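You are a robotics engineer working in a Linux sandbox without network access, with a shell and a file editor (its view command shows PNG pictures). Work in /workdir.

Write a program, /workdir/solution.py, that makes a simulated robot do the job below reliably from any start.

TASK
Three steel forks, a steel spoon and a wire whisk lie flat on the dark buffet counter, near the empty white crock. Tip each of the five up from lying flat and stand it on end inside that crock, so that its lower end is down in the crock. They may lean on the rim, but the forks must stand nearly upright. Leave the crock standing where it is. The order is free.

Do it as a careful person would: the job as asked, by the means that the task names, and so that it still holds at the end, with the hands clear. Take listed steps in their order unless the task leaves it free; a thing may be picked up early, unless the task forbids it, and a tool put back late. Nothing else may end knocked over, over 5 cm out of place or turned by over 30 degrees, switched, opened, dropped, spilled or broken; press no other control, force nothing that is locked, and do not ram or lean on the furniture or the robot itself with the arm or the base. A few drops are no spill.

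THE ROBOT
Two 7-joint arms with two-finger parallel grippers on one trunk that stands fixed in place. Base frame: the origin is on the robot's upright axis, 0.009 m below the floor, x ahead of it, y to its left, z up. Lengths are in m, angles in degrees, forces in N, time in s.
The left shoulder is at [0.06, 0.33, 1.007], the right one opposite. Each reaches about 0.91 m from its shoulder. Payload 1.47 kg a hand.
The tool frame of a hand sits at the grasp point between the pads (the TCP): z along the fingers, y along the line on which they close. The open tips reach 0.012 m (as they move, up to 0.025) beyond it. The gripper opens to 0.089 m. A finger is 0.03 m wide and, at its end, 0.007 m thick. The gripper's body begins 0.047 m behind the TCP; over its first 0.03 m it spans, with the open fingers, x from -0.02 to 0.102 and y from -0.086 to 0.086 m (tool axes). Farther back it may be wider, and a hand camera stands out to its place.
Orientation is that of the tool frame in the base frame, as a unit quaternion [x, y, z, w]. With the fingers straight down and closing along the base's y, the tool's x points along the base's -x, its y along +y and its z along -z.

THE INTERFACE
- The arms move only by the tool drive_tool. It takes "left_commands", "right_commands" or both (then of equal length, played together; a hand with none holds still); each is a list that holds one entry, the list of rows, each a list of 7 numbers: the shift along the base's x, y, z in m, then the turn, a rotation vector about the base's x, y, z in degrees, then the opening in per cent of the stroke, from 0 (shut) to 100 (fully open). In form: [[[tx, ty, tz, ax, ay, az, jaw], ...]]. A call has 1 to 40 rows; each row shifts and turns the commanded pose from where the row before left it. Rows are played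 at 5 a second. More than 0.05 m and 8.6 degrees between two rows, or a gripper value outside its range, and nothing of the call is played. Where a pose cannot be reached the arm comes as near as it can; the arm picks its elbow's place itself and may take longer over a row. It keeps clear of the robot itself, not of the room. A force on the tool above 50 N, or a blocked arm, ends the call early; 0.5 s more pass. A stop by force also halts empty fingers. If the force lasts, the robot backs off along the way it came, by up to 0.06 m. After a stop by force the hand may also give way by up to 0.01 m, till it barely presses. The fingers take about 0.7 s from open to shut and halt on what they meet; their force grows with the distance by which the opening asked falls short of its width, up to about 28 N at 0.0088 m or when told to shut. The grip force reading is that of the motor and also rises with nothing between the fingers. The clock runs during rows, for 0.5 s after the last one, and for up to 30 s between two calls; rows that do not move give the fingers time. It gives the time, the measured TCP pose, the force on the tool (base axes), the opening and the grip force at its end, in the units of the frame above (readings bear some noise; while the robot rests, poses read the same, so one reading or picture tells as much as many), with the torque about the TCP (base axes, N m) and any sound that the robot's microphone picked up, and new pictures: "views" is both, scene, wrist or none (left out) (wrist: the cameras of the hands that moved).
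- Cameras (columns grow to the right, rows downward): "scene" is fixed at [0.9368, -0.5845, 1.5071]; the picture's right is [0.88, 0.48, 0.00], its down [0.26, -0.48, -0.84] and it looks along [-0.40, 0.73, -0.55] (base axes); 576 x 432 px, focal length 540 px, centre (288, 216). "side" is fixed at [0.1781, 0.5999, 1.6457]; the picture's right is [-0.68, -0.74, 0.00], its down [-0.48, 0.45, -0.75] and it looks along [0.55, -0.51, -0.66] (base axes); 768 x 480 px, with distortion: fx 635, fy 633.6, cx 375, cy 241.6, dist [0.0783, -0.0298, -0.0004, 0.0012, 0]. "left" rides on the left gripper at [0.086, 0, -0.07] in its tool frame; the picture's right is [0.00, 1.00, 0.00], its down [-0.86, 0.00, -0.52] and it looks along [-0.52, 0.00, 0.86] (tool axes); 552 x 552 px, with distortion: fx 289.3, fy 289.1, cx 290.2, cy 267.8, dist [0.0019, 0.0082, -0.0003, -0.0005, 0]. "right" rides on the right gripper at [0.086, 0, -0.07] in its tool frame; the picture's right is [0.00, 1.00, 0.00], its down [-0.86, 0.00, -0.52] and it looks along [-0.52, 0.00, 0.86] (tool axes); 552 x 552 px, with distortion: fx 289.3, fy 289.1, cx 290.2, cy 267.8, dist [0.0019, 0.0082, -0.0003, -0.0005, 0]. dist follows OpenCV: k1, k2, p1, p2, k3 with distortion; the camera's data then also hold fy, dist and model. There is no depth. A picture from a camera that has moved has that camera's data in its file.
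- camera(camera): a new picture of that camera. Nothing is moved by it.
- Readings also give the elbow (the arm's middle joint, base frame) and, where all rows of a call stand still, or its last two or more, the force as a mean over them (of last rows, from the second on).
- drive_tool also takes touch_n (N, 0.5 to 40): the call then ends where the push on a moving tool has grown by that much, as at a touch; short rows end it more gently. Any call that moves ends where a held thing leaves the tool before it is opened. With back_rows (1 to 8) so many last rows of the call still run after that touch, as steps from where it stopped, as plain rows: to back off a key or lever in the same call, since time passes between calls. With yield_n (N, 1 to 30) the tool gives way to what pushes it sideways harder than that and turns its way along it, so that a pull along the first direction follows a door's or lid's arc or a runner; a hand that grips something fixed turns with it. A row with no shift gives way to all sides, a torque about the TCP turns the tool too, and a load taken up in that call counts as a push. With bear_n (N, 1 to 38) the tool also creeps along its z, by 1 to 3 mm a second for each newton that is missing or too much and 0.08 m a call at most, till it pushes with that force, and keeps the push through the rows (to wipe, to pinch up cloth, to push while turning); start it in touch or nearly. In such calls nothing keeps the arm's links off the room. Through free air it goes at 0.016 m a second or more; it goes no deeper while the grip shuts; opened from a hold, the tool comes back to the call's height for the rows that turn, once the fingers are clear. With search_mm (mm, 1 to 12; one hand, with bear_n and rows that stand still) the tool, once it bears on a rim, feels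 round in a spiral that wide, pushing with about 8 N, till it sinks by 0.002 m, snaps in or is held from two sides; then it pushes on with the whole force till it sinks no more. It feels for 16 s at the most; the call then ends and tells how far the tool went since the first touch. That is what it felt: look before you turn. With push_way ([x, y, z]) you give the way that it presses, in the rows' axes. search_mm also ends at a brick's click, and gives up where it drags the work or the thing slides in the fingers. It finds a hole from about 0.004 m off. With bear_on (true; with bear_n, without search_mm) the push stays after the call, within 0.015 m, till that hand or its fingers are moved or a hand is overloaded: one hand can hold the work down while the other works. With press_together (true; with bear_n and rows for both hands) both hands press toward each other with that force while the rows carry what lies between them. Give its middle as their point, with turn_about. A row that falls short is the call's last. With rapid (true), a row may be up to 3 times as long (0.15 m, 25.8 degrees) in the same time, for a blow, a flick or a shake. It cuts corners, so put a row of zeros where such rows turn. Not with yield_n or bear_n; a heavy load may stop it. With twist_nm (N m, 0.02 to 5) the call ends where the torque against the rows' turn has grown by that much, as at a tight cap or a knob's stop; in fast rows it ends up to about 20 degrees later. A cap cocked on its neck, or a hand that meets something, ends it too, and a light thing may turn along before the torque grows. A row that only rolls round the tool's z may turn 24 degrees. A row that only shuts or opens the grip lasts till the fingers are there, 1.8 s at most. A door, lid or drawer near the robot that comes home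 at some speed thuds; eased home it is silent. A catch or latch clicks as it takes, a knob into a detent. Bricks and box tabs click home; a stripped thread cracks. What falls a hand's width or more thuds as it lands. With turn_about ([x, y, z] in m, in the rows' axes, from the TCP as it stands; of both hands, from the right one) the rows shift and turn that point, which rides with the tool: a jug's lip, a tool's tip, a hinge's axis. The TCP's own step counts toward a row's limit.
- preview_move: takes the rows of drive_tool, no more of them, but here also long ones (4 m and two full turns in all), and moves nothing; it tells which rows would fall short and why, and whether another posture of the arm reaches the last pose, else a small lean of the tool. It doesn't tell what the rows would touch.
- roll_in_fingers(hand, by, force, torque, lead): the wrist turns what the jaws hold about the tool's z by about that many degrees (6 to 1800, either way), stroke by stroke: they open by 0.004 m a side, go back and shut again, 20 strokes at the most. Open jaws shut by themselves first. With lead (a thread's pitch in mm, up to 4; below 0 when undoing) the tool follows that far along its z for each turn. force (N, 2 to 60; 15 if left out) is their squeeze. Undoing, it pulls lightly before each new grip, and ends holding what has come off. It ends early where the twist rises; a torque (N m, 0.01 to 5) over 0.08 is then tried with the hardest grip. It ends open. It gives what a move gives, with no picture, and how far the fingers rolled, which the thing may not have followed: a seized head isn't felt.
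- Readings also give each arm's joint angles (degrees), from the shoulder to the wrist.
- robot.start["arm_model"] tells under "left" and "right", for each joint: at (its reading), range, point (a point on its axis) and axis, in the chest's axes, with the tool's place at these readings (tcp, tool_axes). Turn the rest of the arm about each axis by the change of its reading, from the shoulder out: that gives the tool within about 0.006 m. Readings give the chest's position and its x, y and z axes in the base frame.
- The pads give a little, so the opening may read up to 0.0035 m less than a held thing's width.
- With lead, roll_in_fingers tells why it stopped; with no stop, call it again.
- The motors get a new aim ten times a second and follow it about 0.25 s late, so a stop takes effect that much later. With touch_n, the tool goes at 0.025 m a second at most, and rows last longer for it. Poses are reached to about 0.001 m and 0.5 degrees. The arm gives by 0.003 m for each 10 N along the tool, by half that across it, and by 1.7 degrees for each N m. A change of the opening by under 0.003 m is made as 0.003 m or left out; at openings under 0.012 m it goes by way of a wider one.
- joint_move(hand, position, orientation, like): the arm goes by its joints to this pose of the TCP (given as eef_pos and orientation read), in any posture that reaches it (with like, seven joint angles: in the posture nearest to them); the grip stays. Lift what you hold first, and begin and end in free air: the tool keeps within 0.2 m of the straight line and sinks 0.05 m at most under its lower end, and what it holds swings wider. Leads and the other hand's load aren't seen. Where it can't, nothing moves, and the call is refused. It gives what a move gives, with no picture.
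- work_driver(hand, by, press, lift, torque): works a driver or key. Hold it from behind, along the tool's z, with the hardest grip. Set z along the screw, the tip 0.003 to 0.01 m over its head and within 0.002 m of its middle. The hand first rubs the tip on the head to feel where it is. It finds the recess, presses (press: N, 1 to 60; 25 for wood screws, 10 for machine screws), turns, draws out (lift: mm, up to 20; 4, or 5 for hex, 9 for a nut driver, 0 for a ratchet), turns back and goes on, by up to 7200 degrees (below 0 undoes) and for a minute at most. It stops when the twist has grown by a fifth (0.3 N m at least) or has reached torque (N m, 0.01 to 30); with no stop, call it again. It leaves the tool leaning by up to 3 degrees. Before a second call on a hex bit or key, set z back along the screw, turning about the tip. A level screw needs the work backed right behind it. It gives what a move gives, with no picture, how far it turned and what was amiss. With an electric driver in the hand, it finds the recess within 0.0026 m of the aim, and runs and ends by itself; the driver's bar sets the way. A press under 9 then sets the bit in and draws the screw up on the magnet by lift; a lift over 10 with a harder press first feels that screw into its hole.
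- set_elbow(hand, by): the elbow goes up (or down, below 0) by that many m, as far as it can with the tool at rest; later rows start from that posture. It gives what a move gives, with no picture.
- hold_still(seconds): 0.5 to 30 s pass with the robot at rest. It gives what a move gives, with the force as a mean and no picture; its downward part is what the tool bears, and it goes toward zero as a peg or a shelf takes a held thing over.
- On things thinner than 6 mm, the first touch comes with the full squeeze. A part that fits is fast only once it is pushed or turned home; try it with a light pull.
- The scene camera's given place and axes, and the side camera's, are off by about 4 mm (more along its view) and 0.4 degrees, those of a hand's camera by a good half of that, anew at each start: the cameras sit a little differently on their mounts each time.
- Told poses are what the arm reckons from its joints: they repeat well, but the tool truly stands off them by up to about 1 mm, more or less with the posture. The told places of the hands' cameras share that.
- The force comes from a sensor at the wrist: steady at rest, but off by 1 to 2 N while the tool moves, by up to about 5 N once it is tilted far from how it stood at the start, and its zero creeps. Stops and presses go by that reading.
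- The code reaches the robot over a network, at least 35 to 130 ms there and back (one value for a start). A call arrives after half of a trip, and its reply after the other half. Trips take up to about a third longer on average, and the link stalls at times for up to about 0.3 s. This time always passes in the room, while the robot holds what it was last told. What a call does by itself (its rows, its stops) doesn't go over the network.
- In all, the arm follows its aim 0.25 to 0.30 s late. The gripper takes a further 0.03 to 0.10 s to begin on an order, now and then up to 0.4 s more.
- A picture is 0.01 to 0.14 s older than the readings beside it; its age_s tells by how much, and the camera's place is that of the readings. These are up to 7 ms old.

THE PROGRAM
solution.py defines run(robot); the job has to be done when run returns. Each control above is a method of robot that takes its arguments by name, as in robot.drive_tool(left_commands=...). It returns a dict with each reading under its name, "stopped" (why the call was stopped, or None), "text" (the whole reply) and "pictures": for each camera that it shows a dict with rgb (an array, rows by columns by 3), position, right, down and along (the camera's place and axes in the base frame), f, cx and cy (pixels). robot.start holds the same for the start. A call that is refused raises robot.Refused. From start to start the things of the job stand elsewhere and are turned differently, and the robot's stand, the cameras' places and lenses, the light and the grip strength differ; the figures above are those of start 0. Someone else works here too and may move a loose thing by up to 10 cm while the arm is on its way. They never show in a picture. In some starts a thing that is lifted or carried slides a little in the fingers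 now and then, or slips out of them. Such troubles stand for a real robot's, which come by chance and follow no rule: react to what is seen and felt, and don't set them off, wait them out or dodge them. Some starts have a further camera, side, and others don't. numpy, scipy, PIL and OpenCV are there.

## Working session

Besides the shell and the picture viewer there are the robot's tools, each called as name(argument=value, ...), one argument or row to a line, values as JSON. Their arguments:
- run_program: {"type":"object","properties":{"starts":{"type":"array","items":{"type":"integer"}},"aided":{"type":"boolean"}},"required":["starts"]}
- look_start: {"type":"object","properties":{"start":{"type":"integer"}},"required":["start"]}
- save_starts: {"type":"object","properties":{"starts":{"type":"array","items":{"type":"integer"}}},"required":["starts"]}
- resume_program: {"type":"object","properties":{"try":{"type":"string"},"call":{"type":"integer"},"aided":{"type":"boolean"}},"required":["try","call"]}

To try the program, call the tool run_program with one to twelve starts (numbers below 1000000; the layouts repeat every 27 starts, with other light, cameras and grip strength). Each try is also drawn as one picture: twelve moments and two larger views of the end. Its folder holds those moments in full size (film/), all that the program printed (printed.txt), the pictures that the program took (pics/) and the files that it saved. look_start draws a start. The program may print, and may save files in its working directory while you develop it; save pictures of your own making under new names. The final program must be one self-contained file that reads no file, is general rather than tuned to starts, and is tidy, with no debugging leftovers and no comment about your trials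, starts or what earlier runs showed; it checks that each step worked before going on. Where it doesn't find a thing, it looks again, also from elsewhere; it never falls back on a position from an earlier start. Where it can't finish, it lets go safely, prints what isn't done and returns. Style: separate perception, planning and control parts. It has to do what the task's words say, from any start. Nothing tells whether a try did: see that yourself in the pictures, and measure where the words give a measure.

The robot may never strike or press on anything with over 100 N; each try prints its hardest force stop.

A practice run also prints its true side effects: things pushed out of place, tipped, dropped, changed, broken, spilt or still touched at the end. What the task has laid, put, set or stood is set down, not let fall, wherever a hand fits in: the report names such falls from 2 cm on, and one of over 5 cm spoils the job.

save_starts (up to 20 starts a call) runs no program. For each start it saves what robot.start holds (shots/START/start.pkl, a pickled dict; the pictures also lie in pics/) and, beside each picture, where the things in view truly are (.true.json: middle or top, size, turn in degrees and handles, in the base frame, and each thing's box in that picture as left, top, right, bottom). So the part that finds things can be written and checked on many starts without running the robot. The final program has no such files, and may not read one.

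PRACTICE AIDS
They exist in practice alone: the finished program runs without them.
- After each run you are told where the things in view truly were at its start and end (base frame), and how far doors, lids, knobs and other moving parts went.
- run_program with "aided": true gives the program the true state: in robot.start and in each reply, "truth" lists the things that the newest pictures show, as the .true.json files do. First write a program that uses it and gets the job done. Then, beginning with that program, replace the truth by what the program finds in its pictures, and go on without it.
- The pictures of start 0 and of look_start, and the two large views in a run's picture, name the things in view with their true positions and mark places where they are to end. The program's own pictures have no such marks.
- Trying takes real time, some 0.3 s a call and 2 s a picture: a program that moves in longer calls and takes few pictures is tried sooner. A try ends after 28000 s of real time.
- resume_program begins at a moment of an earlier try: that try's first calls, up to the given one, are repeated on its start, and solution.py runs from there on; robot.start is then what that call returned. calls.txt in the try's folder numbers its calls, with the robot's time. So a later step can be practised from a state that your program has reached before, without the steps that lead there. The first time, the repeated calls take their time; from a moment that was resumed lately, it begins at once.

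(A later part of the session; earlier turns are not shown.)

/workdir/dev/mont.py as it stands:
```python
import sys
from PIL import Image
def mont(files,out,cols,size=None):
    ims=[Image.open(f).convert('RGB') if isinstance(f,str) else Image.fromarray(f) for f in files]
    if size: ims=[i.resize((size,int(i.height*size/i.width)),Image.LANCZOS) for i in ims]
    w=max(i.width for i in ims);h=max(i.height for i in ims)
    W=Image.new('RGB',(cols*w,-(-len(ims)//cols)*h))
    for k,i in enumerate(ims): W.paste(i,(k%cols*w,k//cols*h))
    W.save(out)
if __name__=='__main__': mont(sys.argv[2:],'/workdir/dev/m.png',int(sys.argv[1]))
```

```bash
cd /workdir && cat src/f_plan.py
```

```text
def hand_balls(opening):
    """The gripper as rows of x, y, z and radius in the tool's axes."""
    pad, tip = opening / 2, 0.025 - 1.6 * opening ** 2
    balls = [(0.09, 0, -0.08, 0.026), (0.06, 0, -0.115, 0.02), (-0.043, 0, -0.098, 0.023)]
    balls += [(0, 0, z, 0.042) for z in (-0.11, -0.15, -0.19, -0.23, -0.27)]
    for side in (-1, 1):
        balls += [(x, side * (pad + 0.004), tip - 0.004, 0.004) for x in (-0.011, 0, 0.011)]
        balls += [(x, side * (pad + 0.006), z, 0.006) for x in (-0.009, 0.009) for z in (0.006, -0.01)]
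        balls += [(0, side * (pad + 0.016), -0.03, 0.016), (0, side * (0.035 + pad / 2), -0.055, 0.02),
                  (0, side * 0.02, -0.075, 0.034)]
    return np.array(balls)


def utensil_balls(utensil):
    """The utensil as rows of x, y, z and radius."""
    if utensil.shape is WHISK:
        x = WHISK.stations(24)
        return np.column_stack([utensil.at(x), WHISK.half_width(x)])
    points = utensil.pose(outline(utensil.shape, 20)[0])
    return np.column_stack([points, np.full(len(points), 0.0015)])


def carried(balls, pose):
    return np.column_stack([pose(balls[:, :3]), balls[:, 3]])


@dataclass
class Scene:
    """What is known of the room. Whatever is on the counter behind the crock counts as a wall."""
    counter: Pose
    crock: np.ndarray
    lying: list
    standing: list
    idle_hand: np.ndarray

    def gap(self, balls, lying=True):
        """The least gap between these balls and the things of the scene."""
        centres, radii = balls[:, :3], balls[:, 3]
        x, y, z = ((centres - self.crock) @ self.counter.turn).T
        beside = np.maximum(np.hypot(x, y) - CROCK_RADIUS, CROCK_BORE - np.hypot(x, y))
        gaps = [np.hypot(beside.clip(0), (z - CROCK_HEIGHT).clip(0)), np.where(z > 0.1, 0.125 - x, 1)]
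        others = np.vstack([self.idle_hand] + [utensil_balls(u) for u in self.standing + self.lying * lying])
        gaps.append((cdist(centres, others[:, :3]) - others[:, 3]).min(1))
        return (np.min(gaps + [z] * lying, 0) - radii).min()


@dataclass
class Grasp:
    tool: Pose  # where the fingers shut
    held: Utensil  # in the tool's axes
    station: float  # where along the utensil the fingers hold it
    opening: float
    posture: np.ndarray = None  # with the tool at HOVER above its pose

    @property
    def foot(self):
        """The station of the end that goes down."""
        return self.held.shape.x[0 if self.held.shape is WHISK else -1]

    @property
    def width(self):
        return 2 * self.held.shape.half_width(self.station)

    @property
    def slack(self):
        """How much wider the fingers open to let go in the crock."""
        return 0.025 if self.held.shape is WHISK else 0.007

    def balls(self):
        return np.vstack([hand_balls(self.width), utensil_balls(self.held)])


@dataclass
class Insertion:
    way_in: list  # tool poses from above the rim to the crock's floor
    way_over: list  # from there to leaning on the rim
    way_out: list
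    posture: np.ndarray  # at the first pose
    cost: float


HOVER = 0.06
SAME_POSTURE = 2.0  # no joint differs by more between postures with the wrist wound the same way
FINGER_CORNER = np.array([-0.015, 0.0, 0.024])
BRINK = -0.045  # the station of a fork or spoon that is laid on the counter's edge
# Places in the crock: bearing from the far side toward the left, and the foot's distance from the middle.
SLOTS = {SPOON: [(-45, 0.022), (-65, 0.02), (-85, 0.02), (60, 0.022), (180, 0.0)],
         WHISK: [(45, -0.003), (70, -0.003), (45, 0.012), (0, 0.0), (-45, 0.0)],
         FORK: [(108, 0.027), (-112, 0.027), (180, 0.029), (-145, 0.029), (145, 0.029), (80, 0.027), (-80, 0.027)]}


class Planner:
    """Chooses grasps, places in the crock and ways between them that one arm can do."""

    def __init__(self, kinematics, scene):
        self.arm, self.scene = kinematics, scene
        self.random, self.variety = np.random.default_rng(0), 0.0

    @property
    def outward(self):
        return heading_of(self.scene.crock - self.arm.shoulder)

    def ranked(self, choices):
        """Orders pairs of cost and choice; with some variety a choice that failed is not repeated."""
        return [choice for _, choice in sorted(choices, key=lambda c: c[0] + self.variety * self.random.random())]

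    def posture_for(self, poses, near, within=np.inf):
        """A posture for the first pose from which the arm can follow the others, or None."""
        first = self.arm.postures(poses[0].place, poses[0].turn)
        first = first[np.abs(first - near).max(1) < within]
        q, cost = first, self.arm.strain(first) + 0.1 * ((first - near) ** 2).sum(1)
        for pose in poses[1:] if len(first) else []:
            after, error = self.arm.descend(q, pose.place, pose.turn, 15)
            q, cost = after, cost + np.where(error < 5e-4, self.arm.strain(after) / len(poses), np.inf)
        return first[cost.argmin()] if np.isfinite(cost).any() else None

    def neck_grasps(self, utensil):
        """The fingertips take a fork or spoon in the middle, where it arches up from the counter."""
        for way, tilt, skew, station in itertools.product((0, 180), (0, 20, 35, 50), (0, -15, 15, -30, 30), (-0.002, 0.018)):
            heading = heading_of(utensil.pose.turn[:, 0]) + way
            spot = utensil.pose([station, 0, -FINGER_CORNER[0] * np.sin(np.radians(tilt))])
            square, tool = (Pose(spot - FINGER_CORNER[2] * turn[:, 2], turn)
                            for turn in (tool_turn(heading, tilt), tool_turn(heading + skew, tilt)))
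            cost = abs(wrap(heading - self.outward)) / 120 + tilt / 60 + abs(skew) / 8 + station / 0.01
            yield cost, Grasp(tool, Utensil(utensil.shape, square.inverse() @ utensil.pose), station, 0.03 + abs(skew) / 2000)

    def handle_grasps(self, utensil):
        """The pads take the whole end of a handle that stands out over the counter's edge."""
        station = utensil.shape.x[0] + 0.011
        for tilt in (45, 38, 30):
            turn = tool_turn(heading_of(utensil.pose.turn[:, 0]), tilt)
            tool = Pose(utensil.pose([station, 0, -0.01]) - turn @ FINGER_CORNER, turn)
            yield -tilt / 10, Grasp(tool, Utensil(utensil.shape, tool.inverse() @ utensil.pose), station, 0.036)

    def whisk_grasps(self, whisk):
        """The fingers take the cone of wires from above, so that the handle can hang down."""
        for way, tilt, cant, station in itertools.product((1, -1), range(-20, 31, 10), (0, -8, 8, -15, 15), (0.04, 0.07)):
            axis = whisk.pose.turn[:, 0]
            heading = heading_of(way * axis)
            turn = spin(axis, cant) @ tool_turn(heading, tilt)
            tool = Pose(whisk.at(station) - 0.008 * turn[:, 2], turn)
            opening = 2 * WHISK.half_width(station + 0.015) + 0.02
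            balls = carried(hand_balls(opening), tool)
            tool = tool.moved(max(0, whisk.pose.place[2] - (balls[:, 2] - balls[:, 3]).min()) * UP)
            cost = abs(wrap(heading - self.outward)) / 90 + abs(tilt) / 20 + abs(cant) / 8 + station / 0.03
            yield cost, Grasp(tool, Utensil(WHISK, tool.inverse() @ whisk.pose), station, opening)

    def around(self, utensil):
        """The scene with every other utensil as an obstacle, even close to the counter."""
        others = [u for u in self.scene.standing + self.scene.lying if u is not utensil]
        return replace(self.scene, lying=[], standing=others)

    def doable(self, choices, utensil, near):
        """Those of the grasps that the open hand can come down to, the best first."""
        for grasp in self.ranked(choices):
            poses = [grasp.tool.moved(HOVER * UP), grasp.tool]
            if all(self.around(utensil).gap(carried(hand_balls(grasp.opening), p), False) > 0.001 for p in poses):
                grasp.posture = self.posture_for(poses, near)
                if grasp.posture is not None:
                    yield grasp

    def overhangs(self, utensil):
        """Whether the handle stands out far enough for the fingers to pass the counter's edge."""
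        end, brink = self.scene.counter.inverse()(utensil.at(np.array([utensil.shape.x[0], BRINK])))[:, 0]
        return end < -0.028 and brink - end > 0.03

    def end_grasp(self, utensil, near, pose=None):
        """The best grasp to stand the utensil in the crock with, as it lies or from that pose; or None."""
        laid = Utensil(utensil.shape, pose or utensil.pose)
        if laid.shape is not WHISK and not self.overhangs(laid):
            return None
        choices = self.whisk_grasps(laid) if laid.shape is WHISK else self.handle_grasps(laid)
        plans = ((self.insertion(grasp, grasp.posture), grasp) for grasp in self.doable(choices, utensil, near))
        found = list(itertools.islice((pair for pair in plans if pair[0]), 1 if laid.shape is WHISK else 3))
        return min(found, key=lambda pair: pair[0].cost)[1] if found else None

    def brink_poses(self, utensil):
        """Places for a fork or spoon with its handle out over the counter's edge."""
        counter = self.scene.counter
        for left, swing in itertools.product(np.arange(-0.18, 0.31, 0.02), (0, -15, 15)):
            turn = spin(UP, swing) @ counter.turn
            pose = Pose(counter([0, left, 0]) - BRINK * turn[:, 0], turn)
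            yield np.linalg.norm(pose.place - utensil.pose.place) / 0.05 + abs(left) / 0.15 + abs(swing) / 15, pose

    def handier_poses(self, utensil):
        """Places on the counter that are nearer to the arm than where the utensil lies."""
        reach = np.linalg.norm(utensil.pose.place - self.arm.shoulder)
        for inland, left in itertools.product((0.09, 0.13), np.arange(-0.15, 0.28, 0.03)):
            place = self.scene.counter([inland, left, 0])
            if np.linalg.norm(place - self.arm.shoulder) < reach - 0.03:
                yield np.linalg.norm(place - self.arm.shoulder) / 0.03, Pose(place, utensil.pose.turn)

    def transfer(self, utensil, near):
        """The grasps with which the utensil is taken up and laid where its end is easier to take, or None."""
        grasps = list(itertools.islice(self.doable(self.neck_grasps(utensil), utensil, near), 6))
        for choices, final in ((self.brink_poses(utensil), True), (self.handier_poses(utensil), False)):
            for pose in self.ranked(choices):
                if self.around(utensil).gap(utensil_balls(Utensil(utensil.shape, pose)), False) < 0.02:
                    continue
                for grasp in grasps:
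                    laid = replace(grasp, tool=pose @ grasp.held.pose.inverse())
                    if any(self.doable([(0, laid)], utensil, grasp.posture)):
                        if not final or self.end_grasp(utensil, laid.posture, pose):
                            return grasp, laid
                        break
        return None

    @staticmethod
    def upright(grasp, foot, heading, toward=0.0, lean=0.0):
        """The tool's pose with the utensil on that foot, leaning that way, and the fingers on that heading."""
        low, high = grasp.held.at(grasp.foot), grasp.held.at(-grasp.foot)
        turn = Rot.align_vectors([UP, level(heading)], [unit(high - low), UP], [1e4, 1])[0].as_matrix()
        turn = spin(level(toward + 90), lean) @ turn
        return Pose(foot - turn @ low, turn)

    def resting_lean(self, grasp, foot, heading, toward):
        """How far the utensil leans that way until it is about to touch the crock's wall."""
        balls = carried(utensil_balls(grasp.held), self.upright(grasp, np.zeros(3), heading))
        leans = np.arange(0, 40, 0.5)
        x, y, z = (balls[:, :3] @ spin(level(toward + 90), -leans) + foot - self.scene.crock).T
        touching = (np.hypot(x, y) + balls[:, 3:] > CROCK_BORE - 0.003) & (z < CROCK_HEIGHT + 0.004)
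        return leans[touching.any(0).argmax()]

    def stances(self, grasp):
        """Ways for the held utensil to stand: its foot, the fingers' heading, the way it leans, and
        the share of that lean through which the fingers guide it."""
        shape = grasp.held.shape
        face = heading_of((self.upright(grasp, np.zeros(3), 0) @ grasp.held.pose).turn[:, 2])
        for rank, (bearing, radius) in enumerate(SLOTS[shape]):
            foot = self.scene.crock + radius * level(self.outward + bearing) + CROCK_FLOOR * UP
            facing = 0 if shape is WHISK else np.clip(wrap(2 * (bearing - face)) / 2, -40, 40)
            for swing, guided in itertools.product(range(-40, 41, 10), (1, 0.8, 0.6)):
                askew = wrap(2 * (facing + swing + face - bearing)) / 2  # a fork tips over the line of its tines
                toward = bearing + askew * (shape is FORK)
                if abs(facing + swing) <= 50:
                    cost = 1.5 * rank + abs(swing) / 30 + 2 * (1 - guided)
                    yield cost, (cost, foot, self.outward + facing + swing, self.outward + toward, guided)

    def insertion(self, grasp, near, within=np.inf):
        """The best way to stand the held utensil in a free place in the crock, or None."""
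        def clear(balls, poses, margin):
            return all(self.scene.gap(carried(balls, pose), False) > margin for pose in poses)

        for cost, foot, heading, toward, guided in self.ranked(self.stances(grasp)):
            lean = guided * self.resting_lean(grasp, foot, heading, toward)
            way_over = [self.upright(grasp, foot, heading, toward, share * lean) for share in (0.3, 0.55, 0.8, 1)]
            back = way_over[-1].moved(-0.06 * way_over[-1].turn[:, 2])
            way_out = [back, back.moved(0.04 * UP - 0.04 * level(self.outward))]
            if not (clear(utensil_balls(grasp.held), way_over, 0.001)
                    and clear(hand_balls(grasp.width + grasp.slack), way_over[-1:] + way_out, 0.003)):
                continue
            for tilt_back in (0, 8, 16):
                way_in = [self.upright(grasp, foot + (CROCK_HEIGHT + 0.01) * UP, heading, self.outward, -tilt_back),
                          self.upright(grasp, foot + 0.06 * UP, heading), way_over[0].moved(0.012 * UP), way_over[0]]
                if clear(grasp.balls(), way_in, 0.002):
                    posture = self.posture_for(way_in + way_over[-1:] + way_out, near, within)
                    if posture is not None:
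                        self.dbg = np.round([heading_of(foot - self.scene.crock + 1e-9) - self.outward, heading - self.outward, toward - self.outward, lean, tilt_back]).astype(int).tolist()
                        return Insertion(way_in, way_over[1:], way_out, posture, cost)
        return None

    def at_crock(self, ahead, left, up):
        return self.scene.crock + spin(UP, self.outward) @ [ahead, left, up]

    def tipping_poses(self, grasp, heading):
        """Poses with the held utensil on end just over the counter, near where it lay."""
        left = (grasp.tool(grasp.held.pose.place) - self.scene.crock) @ level(self.outward + 90)
        lean = 20 if grasp.held.shape is WHISK else 0
        return [self.upright(grasp, self.at_crock(ahead, side, up), heading, heading, lean)
                for up in (0.03, 0.075) for ahead in (-0.12, -0.16) for side in (np.clip(left, -0.08, 0.15), -0.08)]

    def showing_poses(self, grasp, heading):
        """Poses with the held utensil beside the rim, where the dark counter is behind it."""
        return [self.upright(grasp, self.at_crock(-0.07, 0, CROCK_HEIGHT + 0.015) + 0.08 * level(heading + side),
                             heading, self.outward, -lean) for lean in (0, 10) for side in (-90, -130, 130)]

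    def peering_poses(self):
        """Poses from which the hand's camera looks down into the crock."""
        return [Pose(self.at_crock(ahead, 0, up), tool_turn(self.outward, tilt))
                for ahead in (-0.04, -0.07, -0.11) for up in (0.23, 0.27) for tilt in (50, 60)]

    def routes(self, start, goal, balls):
        """Lists of tool poses that lead from one posture to another without touching anything.

        The joints turn evenly while the middle of the hand's load goes straight and its lowest
        point changes height evenly; where that is blocked the way bulges up or toward the robot.
        """
        def swept(q):
            tcp, tool, joints, _ = self.arm.forward(q)
            forearm = np.linspace(joints[:, 3], joints[:, 5], 5, axis=1)
            return tcp, tool, tcp[:, None] + balls[:, :3] @ tool.transpose(0, 2, 1), forearm

        def gaps(q):
            radii = np.append(balls[:, 3], [0.06] * 5)
            return [self.scene.gap(np.column_stack([c, radii])) for c in np.concatenate(swept(q)[2:], 1)]

        def anchors(centres):
            return np.column_stack([centres[..., :2].mean(1), (centres[..., 2] - balls[:, 3]).min(1)])

        share = np.linspace(0, 1, 25)[:, None]
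        needed = min(0.012, *gaps(np.array([start, goal]))) - 0.003
        for up, back in ((0, 0), (0.03, 0), (0.01, 0.05), (0.08, 0.04), (0.05, 0.1), (0.15, 0.1)):
            q = start + share * (goal - start)
            first, last = anchors(swept(q)[2])[[0, -1]]
            wanted = first + share * (last - first)
            wanted += np.sin(np.pi * share) * (up * UP - back * level(self.outward))
            for _ in range(3):
                tcp, tool, centres, _ = swept(q)
                q[1:-1] = self.arm.descend(q, tcp + wanted - anchors(centres), tool, 4, lever=0.05)[0][1:-1]
            if min(gaps(q)) > needed:
                yield [Pose(*pose) for pose in zip(*swept(q[1:])[:2])]
```

```bash
cd /workdir && cat src/g_act.py; cat dev/z_log.py dev/b.sh dev/g.sh dev/l.sh
```

```text
# ======================================================================================
# Control
# ======================================================================================

class Trouble(Exception):
    """A step did not work."""


class Arm:
    STROKE = 0.0887

    def __init__(self, robot, side):
        self.robot, self.side, self.reply, self.jaw = robot, side, robot.start, 100.0
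        self.kinematics = Kinematics(robot.start, side)

    @property
    def tool(self):
        return Pose(np.array(self.reply[f"{self.side}_eef_pos"]),
                    Rot.from_quat(self.reply[f"{self.side}_orientation"]).as_matrix())

    @property
    def posture(self):
        return np.radians(self.reply[f"{self.side}_joint angles"])

    @property
    def width(self):
        return self.reply[f"{self.side}_grip_width"]

    def play(self, rows, **options):
        """Plays the rows; gives the reason if they were stopped."""
        for first in range(0, len(rows), 40):
            chunk = np.array(rows[first:first + 40], float).tolist()
            self.reply = self.robot.drive_tool(**{f"{self.side}_commands": [chunk]}, **options)
            if self.reply["stopped"]:
                break
        return self.reply["stopped"]

    def drive(self, poses, step=0.015, **options):
        """Goes straight from pose to pose; gives the reason if it was stopped."""
        rows = []
        for start, end in zip([self.tool] + poses, poses):
            shift, twist = end.place - start.place, start.twist_to(end)
            count = int(max(np.linalg.norm(shift) / step, np.linalg.norm(twist) / 5)) + 1
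            rows += [[*shift / count, *twist / count, self.jaw]] * count
        return self.play(rows, **options)

    def set_opening(self, opening, settle=0, **options):
        before, self.jaw = self.jaw, min(100.0, 100 * opening / self.STROKE)
        self.play([[0] * 6 + [jaw] for jaw in [before] * settle + [self.jaw] * 3], **options)

    def glide(self, poses):
        """Follows a route, easing in and out; gives False, unmoved, if the arm would fall short."""
        poses = [self.tool] + poses
        lengths = np.cumsum([0] + [np.linalg.norm([*(b.place - a.place) / 0.035, *a.twist_to(b) / 8]) + 1e-6
                                   for a, b in zip(poses, poses[1:])])
        speeds = np.convolve(np.ones(int(lengths[-1]) + 1), np.ones(4))
        marks = np.append(0, np.cumsum(speeds)) / speeds.sum() * lengths[-1] * (1 - 1e-9)
        places = interp1d(lengths, [pose.place for pose in poses], axis=0)(marks)
        turns = Slerp(lengths, Rot.from_matrix([pose.turn for pose in poses]))(marks)

        def rows(kept):
            twists = (turns[kept[1:]] * turns[kept[:-1]].inv()).as_rotvec(degrees=True)
            return np.column_stack([np.diff(places[kept], axis=0), twists, np.full(len(twists), self.jaw)]).tolist()

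        sketch = rows(np.linspace(0, len(marks) - 1, min(len(marks), 41)).round().astype(int))
        if f"{self.side} hand would fall short" in self.robot.preview_move(**{f"{self.side}_commands": [sketch]}):
            return False
        stopped = self.play(rows(np.arange(len(marks))))
        if stopped or np.linalg.norm(self.tool.place - places[-1]) > 0.01:
            raise Trouble(stopped or "the arm fell short")
        return True

    def swing_to(self, pose):
        """Goes by the joints to a pose well clear of everything, and to an easy posture."""
        postures = self.kinematics.postures(pose.place, pose.turn)
        if not len(postures):
            raise Trouble(f"the {self.side} arm does not reach its lookout")
        self.reply = self.robot.joint_move(hand=self.side, position=pose.place.tolist(),
                                           orientation=Rot.from_matrix(pose.turn).as_quat().tolist(),
                                           like=np.degrees(postures[0]).tolist())

    def view(self):
        self.play([[0] * 6 + [self.jaw]], views="wrist")
        return View(self.reply["pictures"][self.side], self.tool, self.width)


class Job:
    """Stands the utensils in the crock with one arm, while the other one watches from the side."""

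    WANTED = [SPOON, WHISK, FORK, FORK, FORK]

    def __init__(self, robot):
        self.robot = robot
        self.arms = [Arm(robot, "left"), Arm(robot, "right")]
        self.arm = self.watcher = self.scene = self.planner = None
        self.touched = False

    def locate_crock(self):
        views = [View(self.robot.start["pictures"]["scene"])]
        for inward in (20, -15, 50):
            for arm in self.arms:
                side = np.sign(arm.kinematics.shoulder[1])
                arm.swing_to(Pose(arm.kinematics.shoulder + [0.39, 0, 0.27], tool_turn(-side * inward, 45)))
                views.append(arm.view())
            crock = find_crock(views)
            if crock is not None:
                return crock
        raise Trouble("the crock was not found")

    def take_up_stations(self):
        crock = self.locate_crock()
        self.arm, self.watcher = sorted(self.arms, key=lambda arm: np.linalg.norm(arm.kinematics.shoulder - crock))
        ahead = heading_of(crock)
        side = np.sign(self.watcher.kinematics.shoulder[1])
        self.watcher.swing_to(Pose(crock + spin(UP, ahead) @ [-0.33, side * 0.4, 0.42], tool_turn(ahead - side * 55, 65)))
        self.scene = Scene(Pose(crock - 0.25 * level(ahead), spin(UP, ahead)), crock, [], [],
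                           carried(hand_balls(Arm.STROKE) + [0, 0, 0, 0.04], self.watcher.tool))
        self.planner = Planner(self.arm.kinematics, self.scene)

    def travel(self, poses, grasp=None, like=None):
        """Goes through free air to the first of these poses that it finds a way to."""
        balls = hand_balls(self.arm.width) if grasp is None else grasp.balls()
        for pose in poses:
            if len(poses) > 1 and self.scene.gap(carried(balls, pose)) < 0.01:
                continue
            goal = self.planner.posture_for([pose], *((self.arm.posture,) if like is None else (like, SAME_POSTURE)))
            if goal is not None and any(map(self.arm.glide, self.planner.routes(self.arm.posture, goal, balls))):
                return
        raise Trouble("no free way was found for the arm")

    def survey(self, shift=0.0):
        """Looks over the counter from three places, and finds the crock and what lies round it."""
        scene, views = self.scene, []
        self.arm.set_opening(Arm.STROKE)
        for left, tilt in ((0.2, 38), (0.0, 48), (-0.16, 38)):
            turn = tool_turn(self.planner.outward, tilt)
            self.travel([Pose(scene.counter([-0.02 - back, left + shift, 0.22]), turn) for back in (0, 0.05, 0.1)])
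            views.append(self.arm.view())
        if not self.touched:
            scene.crock, _ = fit_crock(views, scene.crock, 0.01, 0.01)
            scene.counter = find_counter(views, scene.crock)
        whisks = [u for u in find_whisk(views, scene.counter)[:1] if u.score > 0.58]
        flatware = [u for u in find_flatware(views, scene.counter) if u.score > 0.6]
        scene.lying = whisks + [u for u in flatware if all(u.overlap(whisk) < 0.35 for whisk in whisks)]
        for utensil in scene.lying:
            utensil.pose.place[2] = scene.crock[2]

    def set_counter_height(self, height):
        self.touched = True
        for place in [self.scene.crock, self.scene.counter.place] + [u.pose.place for u in self.scene.lying]:
            place[2] = height

    def aim(self, utensil, grasp):
        """Brings the open fingers close over the utensil and corrects the grasp by a last look."""
        self.travel([grasp.tool.moved(HOVER * UP)], like=grasp.posture)
        self.arm.set_opening(grasp.opening)
        if utensil.shape is not WHISK and self.arm.drive([grasp.tool.moved(0.03 * UP)], touch_n=5):
            raise Trouble("something is in the way of the fingers")
        seen = fit_utensil(utensil, [self.arm.view()], LYING)
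        self.aimed = seen.score
        if seen.score < 0.3 or np.linalg.norm(seen.pose.place - utensil.pose.place) > 0.02:
            raise Trouble(f"the {utensil.shape.name} is no longer where it was")
        seen.pose.place[2] = utensil.pose.place[2]
        grasp.tool = seen.pose @ utensil.pose.inverse() @ grasp.tool
        utensil.pose = seen.pose

    def pinch(self, grasp):
        """Feels for the counter on both sides of a fork or spoon and shuts the fingers along it."""
        touch = (self.arm.drive([grasp.tool.moved(0.02 * UP), grasp.tool.moved(0.009 * UP)], 0.003, touch_n=3)
                 or self.arm.drive([grasp.tool.moved(-0.02 * UP)], 0.001, touch_n=1.5))
        above = self.arm.tool.place[2] - grasp.tool.place[2]
        if not touch or above > (0.005 if self.touched else 0.01):
            raise Trouble("the fingers did not come down on the counter")
        if not self.touched:
            self.set_counter_height(self.scene.crock[2] + above)
        self.arm.set_opening(0, settle=3, bear_n=2)

    def pick(self, utensil, grasp):
        try:
            self.aim(utensil, grasp)
            if utensil.shape is not WHISK and grasp.station > BRINK:
                self.pinch(grasp)
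            elif self.arm.drive([grasp.tool.moved(0.9 * (self.arm.tool.place - grasp.tool.place) * UP), grasp.tool], touch_n=3):
                raise Trouble("the fingers came down on something")
            else:
                self.arm.set_opening(0)
            grasp.tool = self.arm.tool
            self.arm.drive([grasp.tool.moved(0.004 * UP)], 0.002)
            if not 0.002 < self.arm.width < grasp.width + 0.015:
                self.arm.set_opening(grasp.opening)
                raise Trouble(f"the fingers missed the {utensil.shape.name}")
        except Trouble:
            self.arm.drive([self.arm.tool.moved(0.04 * UP)])
            raise
        self.scene.lying.remove(utensil)
        stopped = self.arm.drive([grasp.tool.moved(0.03 * UP)], 0.008)
        if stopped:
            raise Trouble(stopped)

    def lay(self, grasp):
        """Lays the held utensil on the counter, with the tool at the grasp's pose."""
        self.travel([grasp.tool.moved(0.03 * UP)], grasp, grasp.posture)
        self.arm.drive([grasp.tool], 0.004, touch_n=2.5)
        self.scene.lying.append(Utensil(grasp.held.shape, grasp.tool @ grasp.held.pose))
        self.scene.lying[-1].pose.place[2] = self.scene.crock[2]
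        self.arm.set_opening(grasp.opening)
        self.arm.drive([grasp.tool.moved(HOVER * UP)])

    def shift(self, utensil, grasp, laid):
        self.pick(utensil, grasp)
        laid.tool.place[2] = grasp.tool.place[2]
        self.lay(laid)

    def inspect(self, grasp):
        """Sees how the utensil sits in the fingers now, and where the crock is."""
        views = [self.arm.view(), self.watcher.view()]
        shape, tool = grasp.held.shape, self.arm.tool
        seen = fit_utensil(Utensil(shape, tool @ grasp.held.pose), views if shape is WHISK else views[:1],
                           np.array([0.005, 0.002, 0.002, 3, 5, 2]), grasp.station, either_way=True)
        grasp.held = Utensil(shape, tool.inverse() @ seen.pose, seen.score)

    def stand(self, utensil, grasp):
        self.pick(utensil, grasp)
        plan = self.planner.insertion(grasp, self.arm.posture)
        if plan is None:
            raise Trouble("no free place was found in the crock")
        heading = heading_of(plan.way_in[0].turn[:, 2])
        self.travel(self.planner.tipping_poses(grasp, heading), grasp, plan.posture)
        self.travel(self.planner.showing_poses(grasp, heading), grasp, plan.posture)
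        self.inspect(grasp)
        plan = self.planner.insertion(grasp, self.arm.posture, SAME_POSTURE)
        if plan is None:
            raise Trouble("no free place was found in the crock")
        self.travel(plan.way_in[:1], grasp, plan.posture)
        stopped = self.arm.drive(plan.way_in[1:-1], 0.005, touch_n=2.5)
        if stopped:
            raise Trouble(stopped)
        self.arm.drive([plan.way_in[-1].moved(-0.012 * UP)], 0.001, touch_n=1.5)
        higher = (self.arm.tool.place - plan.way_in[-1].place) * UP
        self.arm.drive([pose.moved(higher + 0.0005 * UP) for pose in plan.way_over], 0.003)
        standing = Utensil(utensil.shape, self.arm.tool @ grasp.held.pose)
        self.higher = higher[2]
        self.arm.set_opening(self.arm.width + grasp.slack)
        self.arm.drive(plan.way_out, 0.01)
        self.scene.standing.append(standing)
        self.confirm(standing)

    def confirm(self, standing):
        self.arm.view(), self.watcher.view()
        self.arm.set_opening(Arm.STROKE)
        self.travel(self.planner.peering_poses())
        self.arm.view()

    def advance(self):
        lying = sorted(self.scene.lying, key=lambda u: self.WANTED.index(u.shape))
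        due = [u for u in lying if u.shape is lying[0].shape]
        for utensil in due:
            grasp = self.planner.end_grasp(utensil, self.arm.posture)
            if grasp:
                return self.stand(utensil, grasp)
        for utensil in lying:
            if utensil.shape is not WHISK and (utensil in due or not self.planner.overhangs(utensil)):
                grasps = self.planner.transfer(utensil, self.arm.posture)
                if grasps:
                    return self.shift(utensil, *grasps)
        raise Trouble("nothing that is left can be taken")

    def work(self):
        self.take_up_stations()
        self.survey()
        for attempt in range(14):
            if not self.scene.lying:
                break
            try:
                self.advance()
            except Trouble as trouble:
                print(f"Trying again: {trouble}")
                if self.arm.jaw == 0 and self.arm.width > 0.002:
                    return
                self.survey()


def run(robot):
    Job(robot).work()

# ---- dev logging ----
import pickle, traceback, time
_REC=[]; _T={}
def _truth():
    T=_T.get('t',[]); return '; '.join(f"{t['name'][:2]} {t['centre']} y{t['yaw']:.0f} t{t['tilt']} {t['foot_top_z']}" for t in T if t['name'] in('fork','spoon','whisk') and (t['tilt']>2 or t['foot_top_z'][1]>0.93))
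class _Spy:
    def __init__(s,r): s.r=r; s.start=r.start; s.Refused=r.Refused
    def __getattr__(s,n):
        def f(**k):
            r=getattr(s.r,n)(**k); _T['n']=_T.get('n',0)+1
            if 'truth' in r: _T['t']=r['truth']
            side=k.get('hand') or k.get('camera') or ('left' if 'left_commands' in k else 'right')
            if r.get('pictures'): r['side']=side; _REC.append(('pic',_T['n'],r))
            if side+'_eef_pos' in r: print('     ',_T['n'],n[:5],side[0],{a:b for a,b in k.items() if a in('touch_n','bear_n','views')},'t',r['time'],r[side+'_eef_pos'],'F',r[side+'_force'],'w',r[side+'_grip_width'],'q',np.round(r[side+'_joint angles']).astype(int).tolist(),np.round(np.array(k['like'])-r[side+'_joint angles']).astype(int).tolist() if 'like' in k and np.abs(np.array(k['like'])-r[side+'_joint angles']).max()>3 else '',(r['stopped'] or '')[:90])
            if n=='preview_move' and 'every row' not in r['text']: print('# PREVIEW',r['text'][:300].replace('\n',' '))
            now={f"{t['name'][:2]} {t['centre']} y{t['yaw']:.0f} t{t['tilt']}" for t in _T.get('t',[]) if t['name'] in('fork','spoon','whisk','cutlery crock')}
            if now-_T.get('old',set()): print('      0      >','; '.join(now-_T.get('old',set())))
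            _T['old']=now|{o for o in _T.get('old',set()) if o.endswith('t0')}
            return r
        return f
def _wrap(cls,name,after=None):
    old=getattr(cls,name)
    def new(self,*a,**k):
        try:
            r=old(self,*a,**k)
        finally:
            if cls is Job: _REC.append((name,_T.get('n'),_state(self,a)))
        if after: print('#',name,after(self,r,*a))
        return r
    setattr(cls,name,new)
def _u(u): return (u.shape.name,u.pose.place.copy(),u.pose.turn.copy(),u.score)
def _state(j,a):
    s=j.scene; g=[x for x in a if isinstance(x,Grasp)]
    return dict(crock=s.crock.copy(),counter=(s.counter.place.copy(),s.counter.turn),lying=[_u(u) for u in s.lying],standing=[_u(u) for u in s.standing],held=[(_u(Utensil(x.held.shape,j.arm.tool@x.held.pose,x.held.score)),x.station) for x in g],truth=_T.get('t'),outward=j.planner.outward)
def _err(u):
    c=u.pose([0,0,0.027 if u.shape is WHISK else 0.007]); T=[t for t in _T.get('t',[]) if t['name']==u.shape.name]
    if not T: return ''
    t=min(T,key=lambda t:np.linalg.norm(t['centre']-c)); return f"{np.round(1e3*(c-t['centre'])).astype(int)} t{t['tilt']}"
def _d(u): return f"{u.shape.name[0]} {np.round(u.pose.place,3).tolist()} {heading_of(u.pose.turn[:,0]):.0f} s{u.score:.2f}"
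_wrap(Job,'survey',lambda j,r,*a:f"crock {np.round(j.scene.crock,4)} edge {np.round(j.scene.counter.inverse()(j.scene.crock)[0],3)} {heading_of(j.scene.counter.turn[:,0]):.0f} "+' | '.join(map(_d,j.scene.lying)))
_wrap(Job,'aim')
def _pk(j,r,u,g): _T['held']=g.held.pose; return f"{_d(u)} aim {j.aimed:.2f} st {g.station:.3f} w {j.arm.width}"
_wrap(Job,'pick',_pk)
def _in(j,r,g):
    d=_T['held'].inverse()@g.held.pose; c=g.held.shape.spine(g.station)
    return f"score {g.held.score:.2f} shift {np.round((d(c)-c)*1000)} turn {np.round(Rot.from_matrix(d.turn).as_rotvec(degrees=True))} err {_err(Utensil(g.held.shape,j.arm.tool@g.held.pose))}"
_wrap(Job,'inspect',_in)
_wrap(Job,'confirm',lambda j,r,*a:f"{j.planner.dbg} dz {1e3*j.higher:.0f} "+' | '.join(u.shape.name[0]+_err(u) for u in j.scene.standing))
def run(robot):
    spy=_Spy(robot); _REC.append(('start',0,robot.start))
    try: _run(spy)
    except Exception: print('# CRASH',traceback.format_exc())
    pickle.dump(_REC,open('log.pkl','wb'))
    print('\n'*3000)
#!/bin/bash
cd /workdir; cat src/*.py > solution.py
if [ "$1" != final ]; then echo "_run=run" >> solution.py; cat dev/z_log.py >> solution.py; fi
python3 -m py_compile solution.py && wc -l solution.py; python3 -m pyflakes solution.py 2>/dev/null
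#!/bin/bash
# g.sh RUN  -> summary lines
for d in /workdir/runs/$1*; do echo "== $(basename $d)"; grep -v '^      [0-9]' $d/printed.txt | grep -v '^$' | cut -c1-${2:-260}; done
#!/bin/bash
# l.sh RUN from to  -> call lines
grep -v '^$' /workdir/runs/$1/printed.txt | awk -v a=$2 -v b=$3 '/^      [1-9]/{n=$1} n>=a && n<=b' | sed "s/the commanded pose.*//; s/stopped in row \([0-9]*\) ([a-z]* hand): the force on.*/TOUCH \1/; s/[{}',]//g; s/^ *0 *>/   >/; s/^      //" | cut -c1-${4:-170}
```

```bash
cd /workdir && cat dev/vl.py dev/pl.py dev/base.py dev/h.py; dev/g.sh 018 220; ls dev runs
```

```text
# vl.py RUN step[,step] [max] : overlay pictures taken in these steps
exec(open('dev/base.py').read())
def U_(t): return Utensil(SH[t[0]],Pose(t[1],t[2]),t[3])
def steps(run):
    R=pickle.load(open(glob.glob(f'runs/{run}/log.pkl')[0],'rb')); pics=[]
    for name,n,d in R:
        if name=='pic': pics.append(d)
        elif name!='start': yield name,n,d,pics; pics=[]
if __name__=='__main__':
    ims=[]
    for run in sys.argv[1].split(','):
      for name,n,d,pics in steps(run):
        if name in sys.argv[2].split(',') or str(n) in sys.argv[2].split(','):
            us=[U_(t) for t in d['lying']+d['standing']]+[U_(t[0]) for t in d['held'] if name!='aim']
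            for p in pics:
                im=draw(vw(p),us if not os.environ.get('RAW') else [],d['crock'] if not os.environ.get('RAW') else None); cv2.putText(im,f'{run} {name} {n}',(5,545),0,0.6,(255,255,0),2); ims.append(im)
    sl=eval('slice(%s)'%(sys.argv[3] if len(sys.argv)>3 else 12))
    ims=ims[sl]; mont(ims,'dev/m.png',4 if len(ims)>6 else 3 if len(ims)>4 else 2,460 if len(ims)>6 else None)
exec(open('dev/base.py').read())
def load(s):
    d=pickle.load(open(f'shots/{s}/start.pkl','rb')); T={}
    for f in glob.glob(f'shots/{s}/pics/*.true.json'):
        for t in json.load(open(f))['things']: T[(t['name'],tuple(t.get('centre',())))]=t
    T=list(T.values()); C,U=truths(T)
    h=[-3,-3,-3,-2,-39,-5,-4,7,-47,6,-4,5,-3,-3,-51,6,6,6,4,6,6,-4,-5,-1,-4,6,0][s%27]
    k=min((Kinematics(d,n) for n in('left','right')),key=lambda k:np.linalg.norm(k.shoulder-C))
    U.sort(key=lambda u:[SPOON,WHISK,FORK].index(u.shape))
    return Planner(k,Scene(Pose(C-0.25*level(h),spin(UP,h)),C,U,[],np.array([[9,9,9,0.1]])))
def gd(P,g):
    x=g.tool.turn[:,0]
    return f'hd {wrap(heading_of(x)-P.outward):.0f} tl {np.degrees(np.arcsin(x[2])):.0f} j7 {np.degrees(g.posture[6]):.0f}'
def sim(P,verbose=True):
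    sc=P.scene; near=P.arm.postures(sc.counter.place+0.22*UP,tool_turn(P.outward,45))[0]; out=[]
    for step in range(20):
        if not sc.lying: break
        t=time.time(); act=None
        first=[u for u in sc.lying if u.shape is sc.lying[0].shape]
        for kind,us in (('s',first),('t',sc.lying),('s',sc.lying[len(first):])):
            for u in us:
                if kind=='s': act=P.end_grasp(u,near)
                elif u.shape is not WHISK and (u in first or not P.overhangs(u)): act=P.transfer(u,near)
                if act: break
            if act: break
        if not act: out.append('NONE '+' '.join(u.shape.name for u in sc.lying)); break
        if kind=='t':
            old=u.pose; u.pose=act[1].tool@act[1].held.pose
            out.append(f'{u.shape.name[0]}[{gd(P,act[0])} > {np.degrees(act[1].posture[6]):.0f} d{np.linalg.norm(old.place-u.pose.place):.2f}]' if verbose else f'{u.shape.name[0]}>{np.linalg.norm(old.place-u.pose.place)*100:.0f}')
        else:
            sc.lying.remove(u); I=P.insertion(act,act.posture)
            out.append(f'{u.shape.name[0].upper()}{np.degrees(np.arcsin(act.tool.turn[2,0])):.0f}{P.dbg}'.replace(' ',''))
            sc.standing.append(Utensil(u.shape,I.way_over[-1]@act.held.pose))
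        if time.time()-t>8: out[-1]+=f'({time.time()-t:.0f}s)'
    return out
if __name__=='__main__':
  for s in (map(int,sys.argv[1:]) if sys.argv[1:] else range(27)):
    P=load(s); print(s,*sim(P,False),flush=True)
import pickle,json,glob,time,sys,os
sys.path.insert(0,'/workdir/dev')
from mont import mont
exec(''.join(open(f).read() for f in sorted(glob.glob('/workdir/src/*.py'))))
SH={'fork':FORK,'spoon':SPOON,'whisk':WHISK}
def toolpose(d,n): return Pose(np.array(d[n+'_eef_pos']),Rot.from_quat(d[n+'_orientation']).as_matrix())
def vw(d,n=None):
    n=n or d['side']
    v=View(d['pictures'][n],toolpose(d,n),d[n+'_grip_width']) if n in('left','right') else View(d['pictures'][n])
    v.rgb=d['pictures'][n]['rgb']; return v
def truths(T):
    c=[t for t in T if t['name']=='cutlery crock']; C=np.array([*c[0]['centre'][:2],c[0]['foot_top_z'][0]]) if c else None
    U=[]
    for t in T:
        if t['name'] in SH:
            p=np.array([*t['centre'][:2],t['foot_top_z'][0] if C is None else C[2]])
            if t['name']=='whisk': p[:2]=(np.array(t['handles'][0])+0.079*level(t['yaw']))[:2]
            U.append(Utensil(SH[t['name']],Pose(p,spin(UP,t['yaw']))))
    return C,U
def err(u,U):
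    c=[t for t in U if t.shape is u.shape]
    if not c: return 'none'
    t=min(c,key=lambda t:np.linalg.norm(t.pose.place-u.pose.place)); d=t.pose.inverse()@u.pose
    return f"{u.shape.name[0]} {u.score:.2f} {np.round(d.place*1000).astype(int)} {heading_of(d.turn[:,0]):.0f}"
def draw(v,us=(),crock=None,scale=1):
    im=v.rgb.copy(); im[v.clear==0]=im[v.clear==0]//2+np.array([0,0,70],np.uint8); im=cv2.resize(im,None,fx=scale,fy=scale,interpolation=cv2.INTER_CUBIC)
    def dots(P,col):
        for p in (v.project(P)+0.5)*scale-0.5: cv2.circle(im,tuple(np.round(p*4).astype(int).tolist()),5,col,-1,shift=2)
    for u in us:
        if u.shape is WHISK:
            x=WHISK.stations(50); s=unit(np.cross(u.pose.turn[:,0],u.pose.place-v.origin))
            for k in(-1,1): dots(u.at(x)+k*np.outer(WHISK.half_width(x),s),(0,255,0))
        else: dots(u.pose(outline(u.shape,40)[0]),(255,0,0) if u.shape is FORK else (255,0,255))
    if crock is not None:
        for z in(0,CROCK_HEIGHT): dots(crock+z*UP+CROCK_RADIUS*level(np.arange(0,360,10.)),(0,200,255))
    return im

class H:
    """harness on truth"""
    def __init__(s,robot,name,near):
        s.a=a=Arm(robot,'left'); s.name=name
        T=[t for t in robot.start['truth'] if t['name']==name]; s.i=int(np.argmin([np.linalg.norm(t['centre']-np.array(near)) for t in T])); t=T[s.i]
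        s.z0=t['foot_top_z'][0]; s.h0=t['yaw']; s.home=np.array([*t['centre'][:2],s.z0])
        s.C=np.array([t for t in robot.start['truth'] if t['name']=='cutlery crock'][0]['centre']); s.C[2]=s.z0
        a.swing_to(Pose(s.home+0.15*UP,tool_turn(wrap(2*s.h0)/2,20)))
        a.drive([a.tool.moved(-0.07*UP)])
    def get(s): return [t for t in s.a.reply['truth'] if t['name']==s.name][s.i]
    def frame(s):
        t=s.get(); return Pose(np.array([*t['centre'][:2],s.z0]),spin(UP,t['yaw']))
    def down(s,st,tilt,cant=0,off=0,opening=0.034,skew=0,flip=False):
        a=s.a; f=s.frame(); turn=f.turn@spin([1,0,0],cant)@tool_turn(skew+180*flip,tilt)
        g=Pose(f([st,off,0])-turn@(FINGER_CORNER if tilt>0 else [0,0,0.024]),turn).moved((opening/2+0.007)*abs(np.sin(np.radians(cant)))*UP)
        a.set_opening(opening); a.drive([g.moved(0.04*UP),g.moved(0.008*UP)]); a.drive([g.moved(-0.01*UP)],0.001,touch_n=1.5); return f
    def put(s,p,h):
        flip=abs(wrap(s.get()['yaw']))>110
        f=s.down(-0.0,0,flip=flip); a=s.a; a.set_opening(0,settle=3,bear_n=2); g=Pose(p,spin(UP,h))@f.inverse()@a.tool
        a.drive([a.tool.moved(0.015*UP),g.moved(0.015*UP),g.moved(0.001*UP)]); a.set_opening(0.03); a.drive([g.moved(0.04*UP)])
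    def tidy(s):
        t=s.get()
        if np.linalg.norm((t['centre']-s.home)[:2])>0.02 or abs(wrap(t['yaw']-s.h0))>12: s.put(s.home,s.h0)
    def state(s):
        t=s.get(); return f"w{s.a.width*1e3:.1f} {(1e3*s.a.tool.inverse()(t['centre'])).round().astype(int)} t{t['tilt']}"
== 018_start0
# survey crock [0.8816 0.0678 0.8576] edge 0.25 -3 w [0.765, 0.306, 0.858] -149 s0.79 | f [0.705, 0.148, 0.858] -3 s0.87 | f [0.742, -0.008, 0.858] -2 s0.81 | s [0.725, -0.11, 0.858] 20 s0.74 | f [0.701, 0.079, 0.858] -3
# pick s [0.724, -0.11, 0.859] 20 s0.74 aim 0.66 st -0.002 w 0.0112
# pick s [0.667, -0.085, 0.859] -3 s0.00 aim 0.87 st -0.072 w 0.0167
# inspect score 0.47 shift [ 1.  2. -3.] turn [-1.  2. -1.] err [ 1 -3 -3] t90
# confirm [-45, -20, -45, 8, 8] dz -4 s[-9 -1 -1] t77
# pick w [0.758, 0.302, 0.859] -149 s0.79 aim 0.75 st 0.040 w 0.0441
# inspect score 0.79 shift [-0. -1. -6.] turn [ -1. -11.  -1.] err [ 2 -3  1] t96
# confirm [-135, 0, 45, 18, 0] dz -4 s[-9 -1 -1] t77 | w[-1 -3 -1] t71
# pick f [0.703, 0.148, 0.859] -3 s0.87 aim 0.93 st -0.002 w 0.0112
# pick f [0.682, 0.135, 0.859] -4 s0.00 aim 0.75 st -0.074 w 0.0167
# inspect score 0.59 shift [ 2.  2. -1.] turn [-3.  8. -1.] err [ 5 -8 -4] t89
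# confirm [108, -20, 163, 7, 8] dz -5 s[-9 -1 -1] t77 | w[ 8  0 11] t69 | f[ 6 -2 -5] t94
# pick f [0.742, -0.008, 0.859] -3 s0.81 aim 0.86 st -0.002 w 0.0112
# pick f [0.674, 0.015, 0.859] -4 s0.00 aim 0.84 st -0.074 w 0.0167
# inspect score 0.66 shift [3. 2. 1.] turn [-2. 13. -0.] err [11  1 -5] t89
Trying again: stopped in row 7 (left hand): the force on the tool changed by as much as was asked; the commanded pose now lies on the row's line, as far along as the tool got
== 018_start16
# survey crock [0.7867 0.3063 0.8578] edge 0.25 6 w [0.66, 0.509, 0.858] 41 s0.79 | f [0.607, 0.287, 0.858] 6 s0.78 | f [0.599, 0.356, 0.858] 6 s0.78 | s [0.658, 0.12, 0.858] -168 s0.70 | f [0.633, 0.235, 0.858] -169 s0.
# pick s [0.658, 0.12, 0.855] -168 s0.70 aim 0.94 st -0.002 w 0.0115
# pick s [0.603, 0.14, 0.855] 6 s0.00 aim 0.89 st -0.072 w 0.0168
# inspect score 0.46 shift [ 0. -1.  0.] turn [2. 0. 0.] err [-1  3 -2] t90
# confirm [-45, -40, -45, 11, 0] dz -4 s[1 1 0] t77
Trying again: the fingers came down on something
# survey crock [0.7867 0.3063 0.855 ] edge 0.25 6 w [0.685, 0.561, 0.855] 40 s0.84 | f [0.599, 0.357, 0.855] 6 s0.85 | f [0.633, 0.235, 0.855] -168 s0.77 | f [0.607, 0.287, 0.855] 6 s0.64
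# pick w [0.681, 0.557, 0.855] 40 s0.84 aim 0.93 st 0.040 w 0.0428
Trying again: no free way was found for the arm
== 018_start4
# survey crock [ 0.7894 -0.3261  0.861 ] edge 0.248 -39 w [0.798, -0.121, 0.861] -47 s0.73 | f [0.693, -0.158, 0.861] -39 s0.84 | f [0.551, -0.323, 0.861] 38 s0.80 | f [0.649, -0.213, 0.861] -39 s0.78 | s [0.647, -0.416,
Trying again: the fork is no longer where it was
# survey crock [ 0.7904 -0.3266  0.8593] edge 0.25 -39 w [0.805, -0.125, 0.859] -47 s0.76 | f [0.75, -0.161, 0.859] -43 s0.87 | s [0.646, -0.415, 0.859] 146 s0.84 | f [0.551, -0.324, 0.859] 38 s0.71 | f [0.649, -0.213, 0
# pick s [0.646, -0.415, 0.86] 146 s0.84 aim 0.91 st -0.002 w 0.0112
# pick s [0.665, -0.154, 0.86] -39 s0.00 aim 0.82 st -0.072 w 0.0168
# inspect score 0.55 shift [ 0.  1. -2.] turn [2. 1. 0.] err [-1  1 -1] t92
# confirm [-45, -40, -45, 11, 0] dz -2 s[-2  0 -2] t80
Trying again: the fingers came down on something
# survey crock [ 0.7904 -0.3266  0.8597] edge 0.25 -39 w [0.806, -0.125, 0.86] -47 s0.76 | f [0.75, -0.161, 0.86] -43 s0.86 | f [0.551, -0.323, 0.86] 38 s0.71 | f [0.649, -0.212, 0.86] -39 s0.67
Trying again: the fingers came down on something
# survey crock [ 0.7904 -0.3266  0.8597] edge 0.25 -39 w [0.805, -0.125, 0.86] -47 s0.75 | f [0.75, -0.161, 0.86] -43 s0.87 | f [0.551, -0.323, 0.86] 38 s0.72 | f [0.649, -0.213, 0.86] -39 s0.67
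Trying again: the fingers came down on something
# survey crock [ 0.7904 -0.3266  0.8597] edge 0.25 -39 w [0.805, -0.125, 0.86] -47 s0.73 | f [0.75, -0.161, 0.86] -43 s0.86 | f [0.551, -0.324, 0.86] 38 s0.70 | f [0.649, -0.213, 0.86] -39 s0.67
# pick w [0.804, -0.123, 0.86] -47 s0.73 aim 0.93 st 0.040 w 0.0416
# inspect score 0.79 shift [ 0.  2. -1.] turn [ 0. -4. -1.] err [-3  2 -5] t90
# confirm [-135, -20, 45, 18, 16] dz -5 s[-2  0 -2] t80 | w[-4  2 -2] t83
# pick f [0.751, -0.161, 0.86] -43 s0.86 aim 0.82 st -0.002 w 0.0112
# pick f [0.678, -0.139, 0.86] -39 s0.00 aim 0.86 st -0.074 w 0.0168
# inspect score 0.58 shift [ 1. -1. -0.] turn [-1.  5.  1.] err [ 2 -2 -2] t89
# confirm [108, -40, 140, 6, 0] dz -2 s[-2  0 -2] t80 | w[-4  2 -2] t83 | f[ 0 -1 -3] t90
# pick f [0.55, -0.325, 0.86] 38 s0.70 aim 0.93 st -0.002 w 0.0112
# pick f [0.54, -0.31, 0.86] -40 s0.00 aim 0.91 st -0.074 w 0.0168
# inspect score 0.52 shift [ 0.  1. -2.] turn [-0. -0. -0.] err [-1 -1  0] t88
# confirm [-112, 40, -140, 6, 0] dz -2 s[-2  0 -2] t80 | w[-4  2 -2] t83 | f[ 0 -1 -3] t90 | f[1 3 0] t98
# pick f [0.65, -0.212, 0.86] -39 s0.67 aim 0.91 st -0.002 w 0.0112
Trying again: stopped in row 4 (right hand): the held thing left the tool; the commanded pose is now the measured one
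# survey crock [ 0.7904 -0.3266  0.8597] edge 0.25 -39 f [0.627, -0.2, 0.86] -36 s0.67
# pick f [0.627, -0.199, 0.86] -36 s0.67 aim 0.85 st -0.074 w 0.0168
# inspect score 0.66 shift [ 1.  1. -3.] turn [ 1. -1. -1.] err [-2  1 -1] t88
# confirm [-180, -10, 170, 4, 0] dz -2 s[-2  0 -2] t80 | w[-4  2 -2] t83 | f[ 0 -1 -3] t90 | f[1 3 0] t98 | f[ 4  2 -2] t98
dev:
b.sh
base.py
cam.py
e1.py
e2.py
e3.py
e4.py
e5.py
e6.py
ev1.py
ev2.py
g.sh
h.py
kin.py
l.sh
lib0.py
m.png
mont.py
p.sh
p0.py
p1.py
pl.py
prof.py
sh.py
src_v1
summ.py
t1.py
t2.py
t3.py
v1.py
v2.py
v3.py
v4.py
vl.py
z_log.py

runs:
003_start0
004_start9
005_start11
006_start11
007_start9
008_start19
009_start19
010_start54
010_start55
010_start56
010_start58
010_start59
010_start62
010_start67
010_start68
010_start71
010_start72
010_start77
010_start79
011_start0
011_start16
011_start4
011_start9
012_start0
012_start1
012_start16
012_start4
013_start0
014_start0
014_start16
014_start9
015_start0
015_start16
016_start0
016_start3
017_start0
017_start3
018_start0
018_start16
018_start4
```

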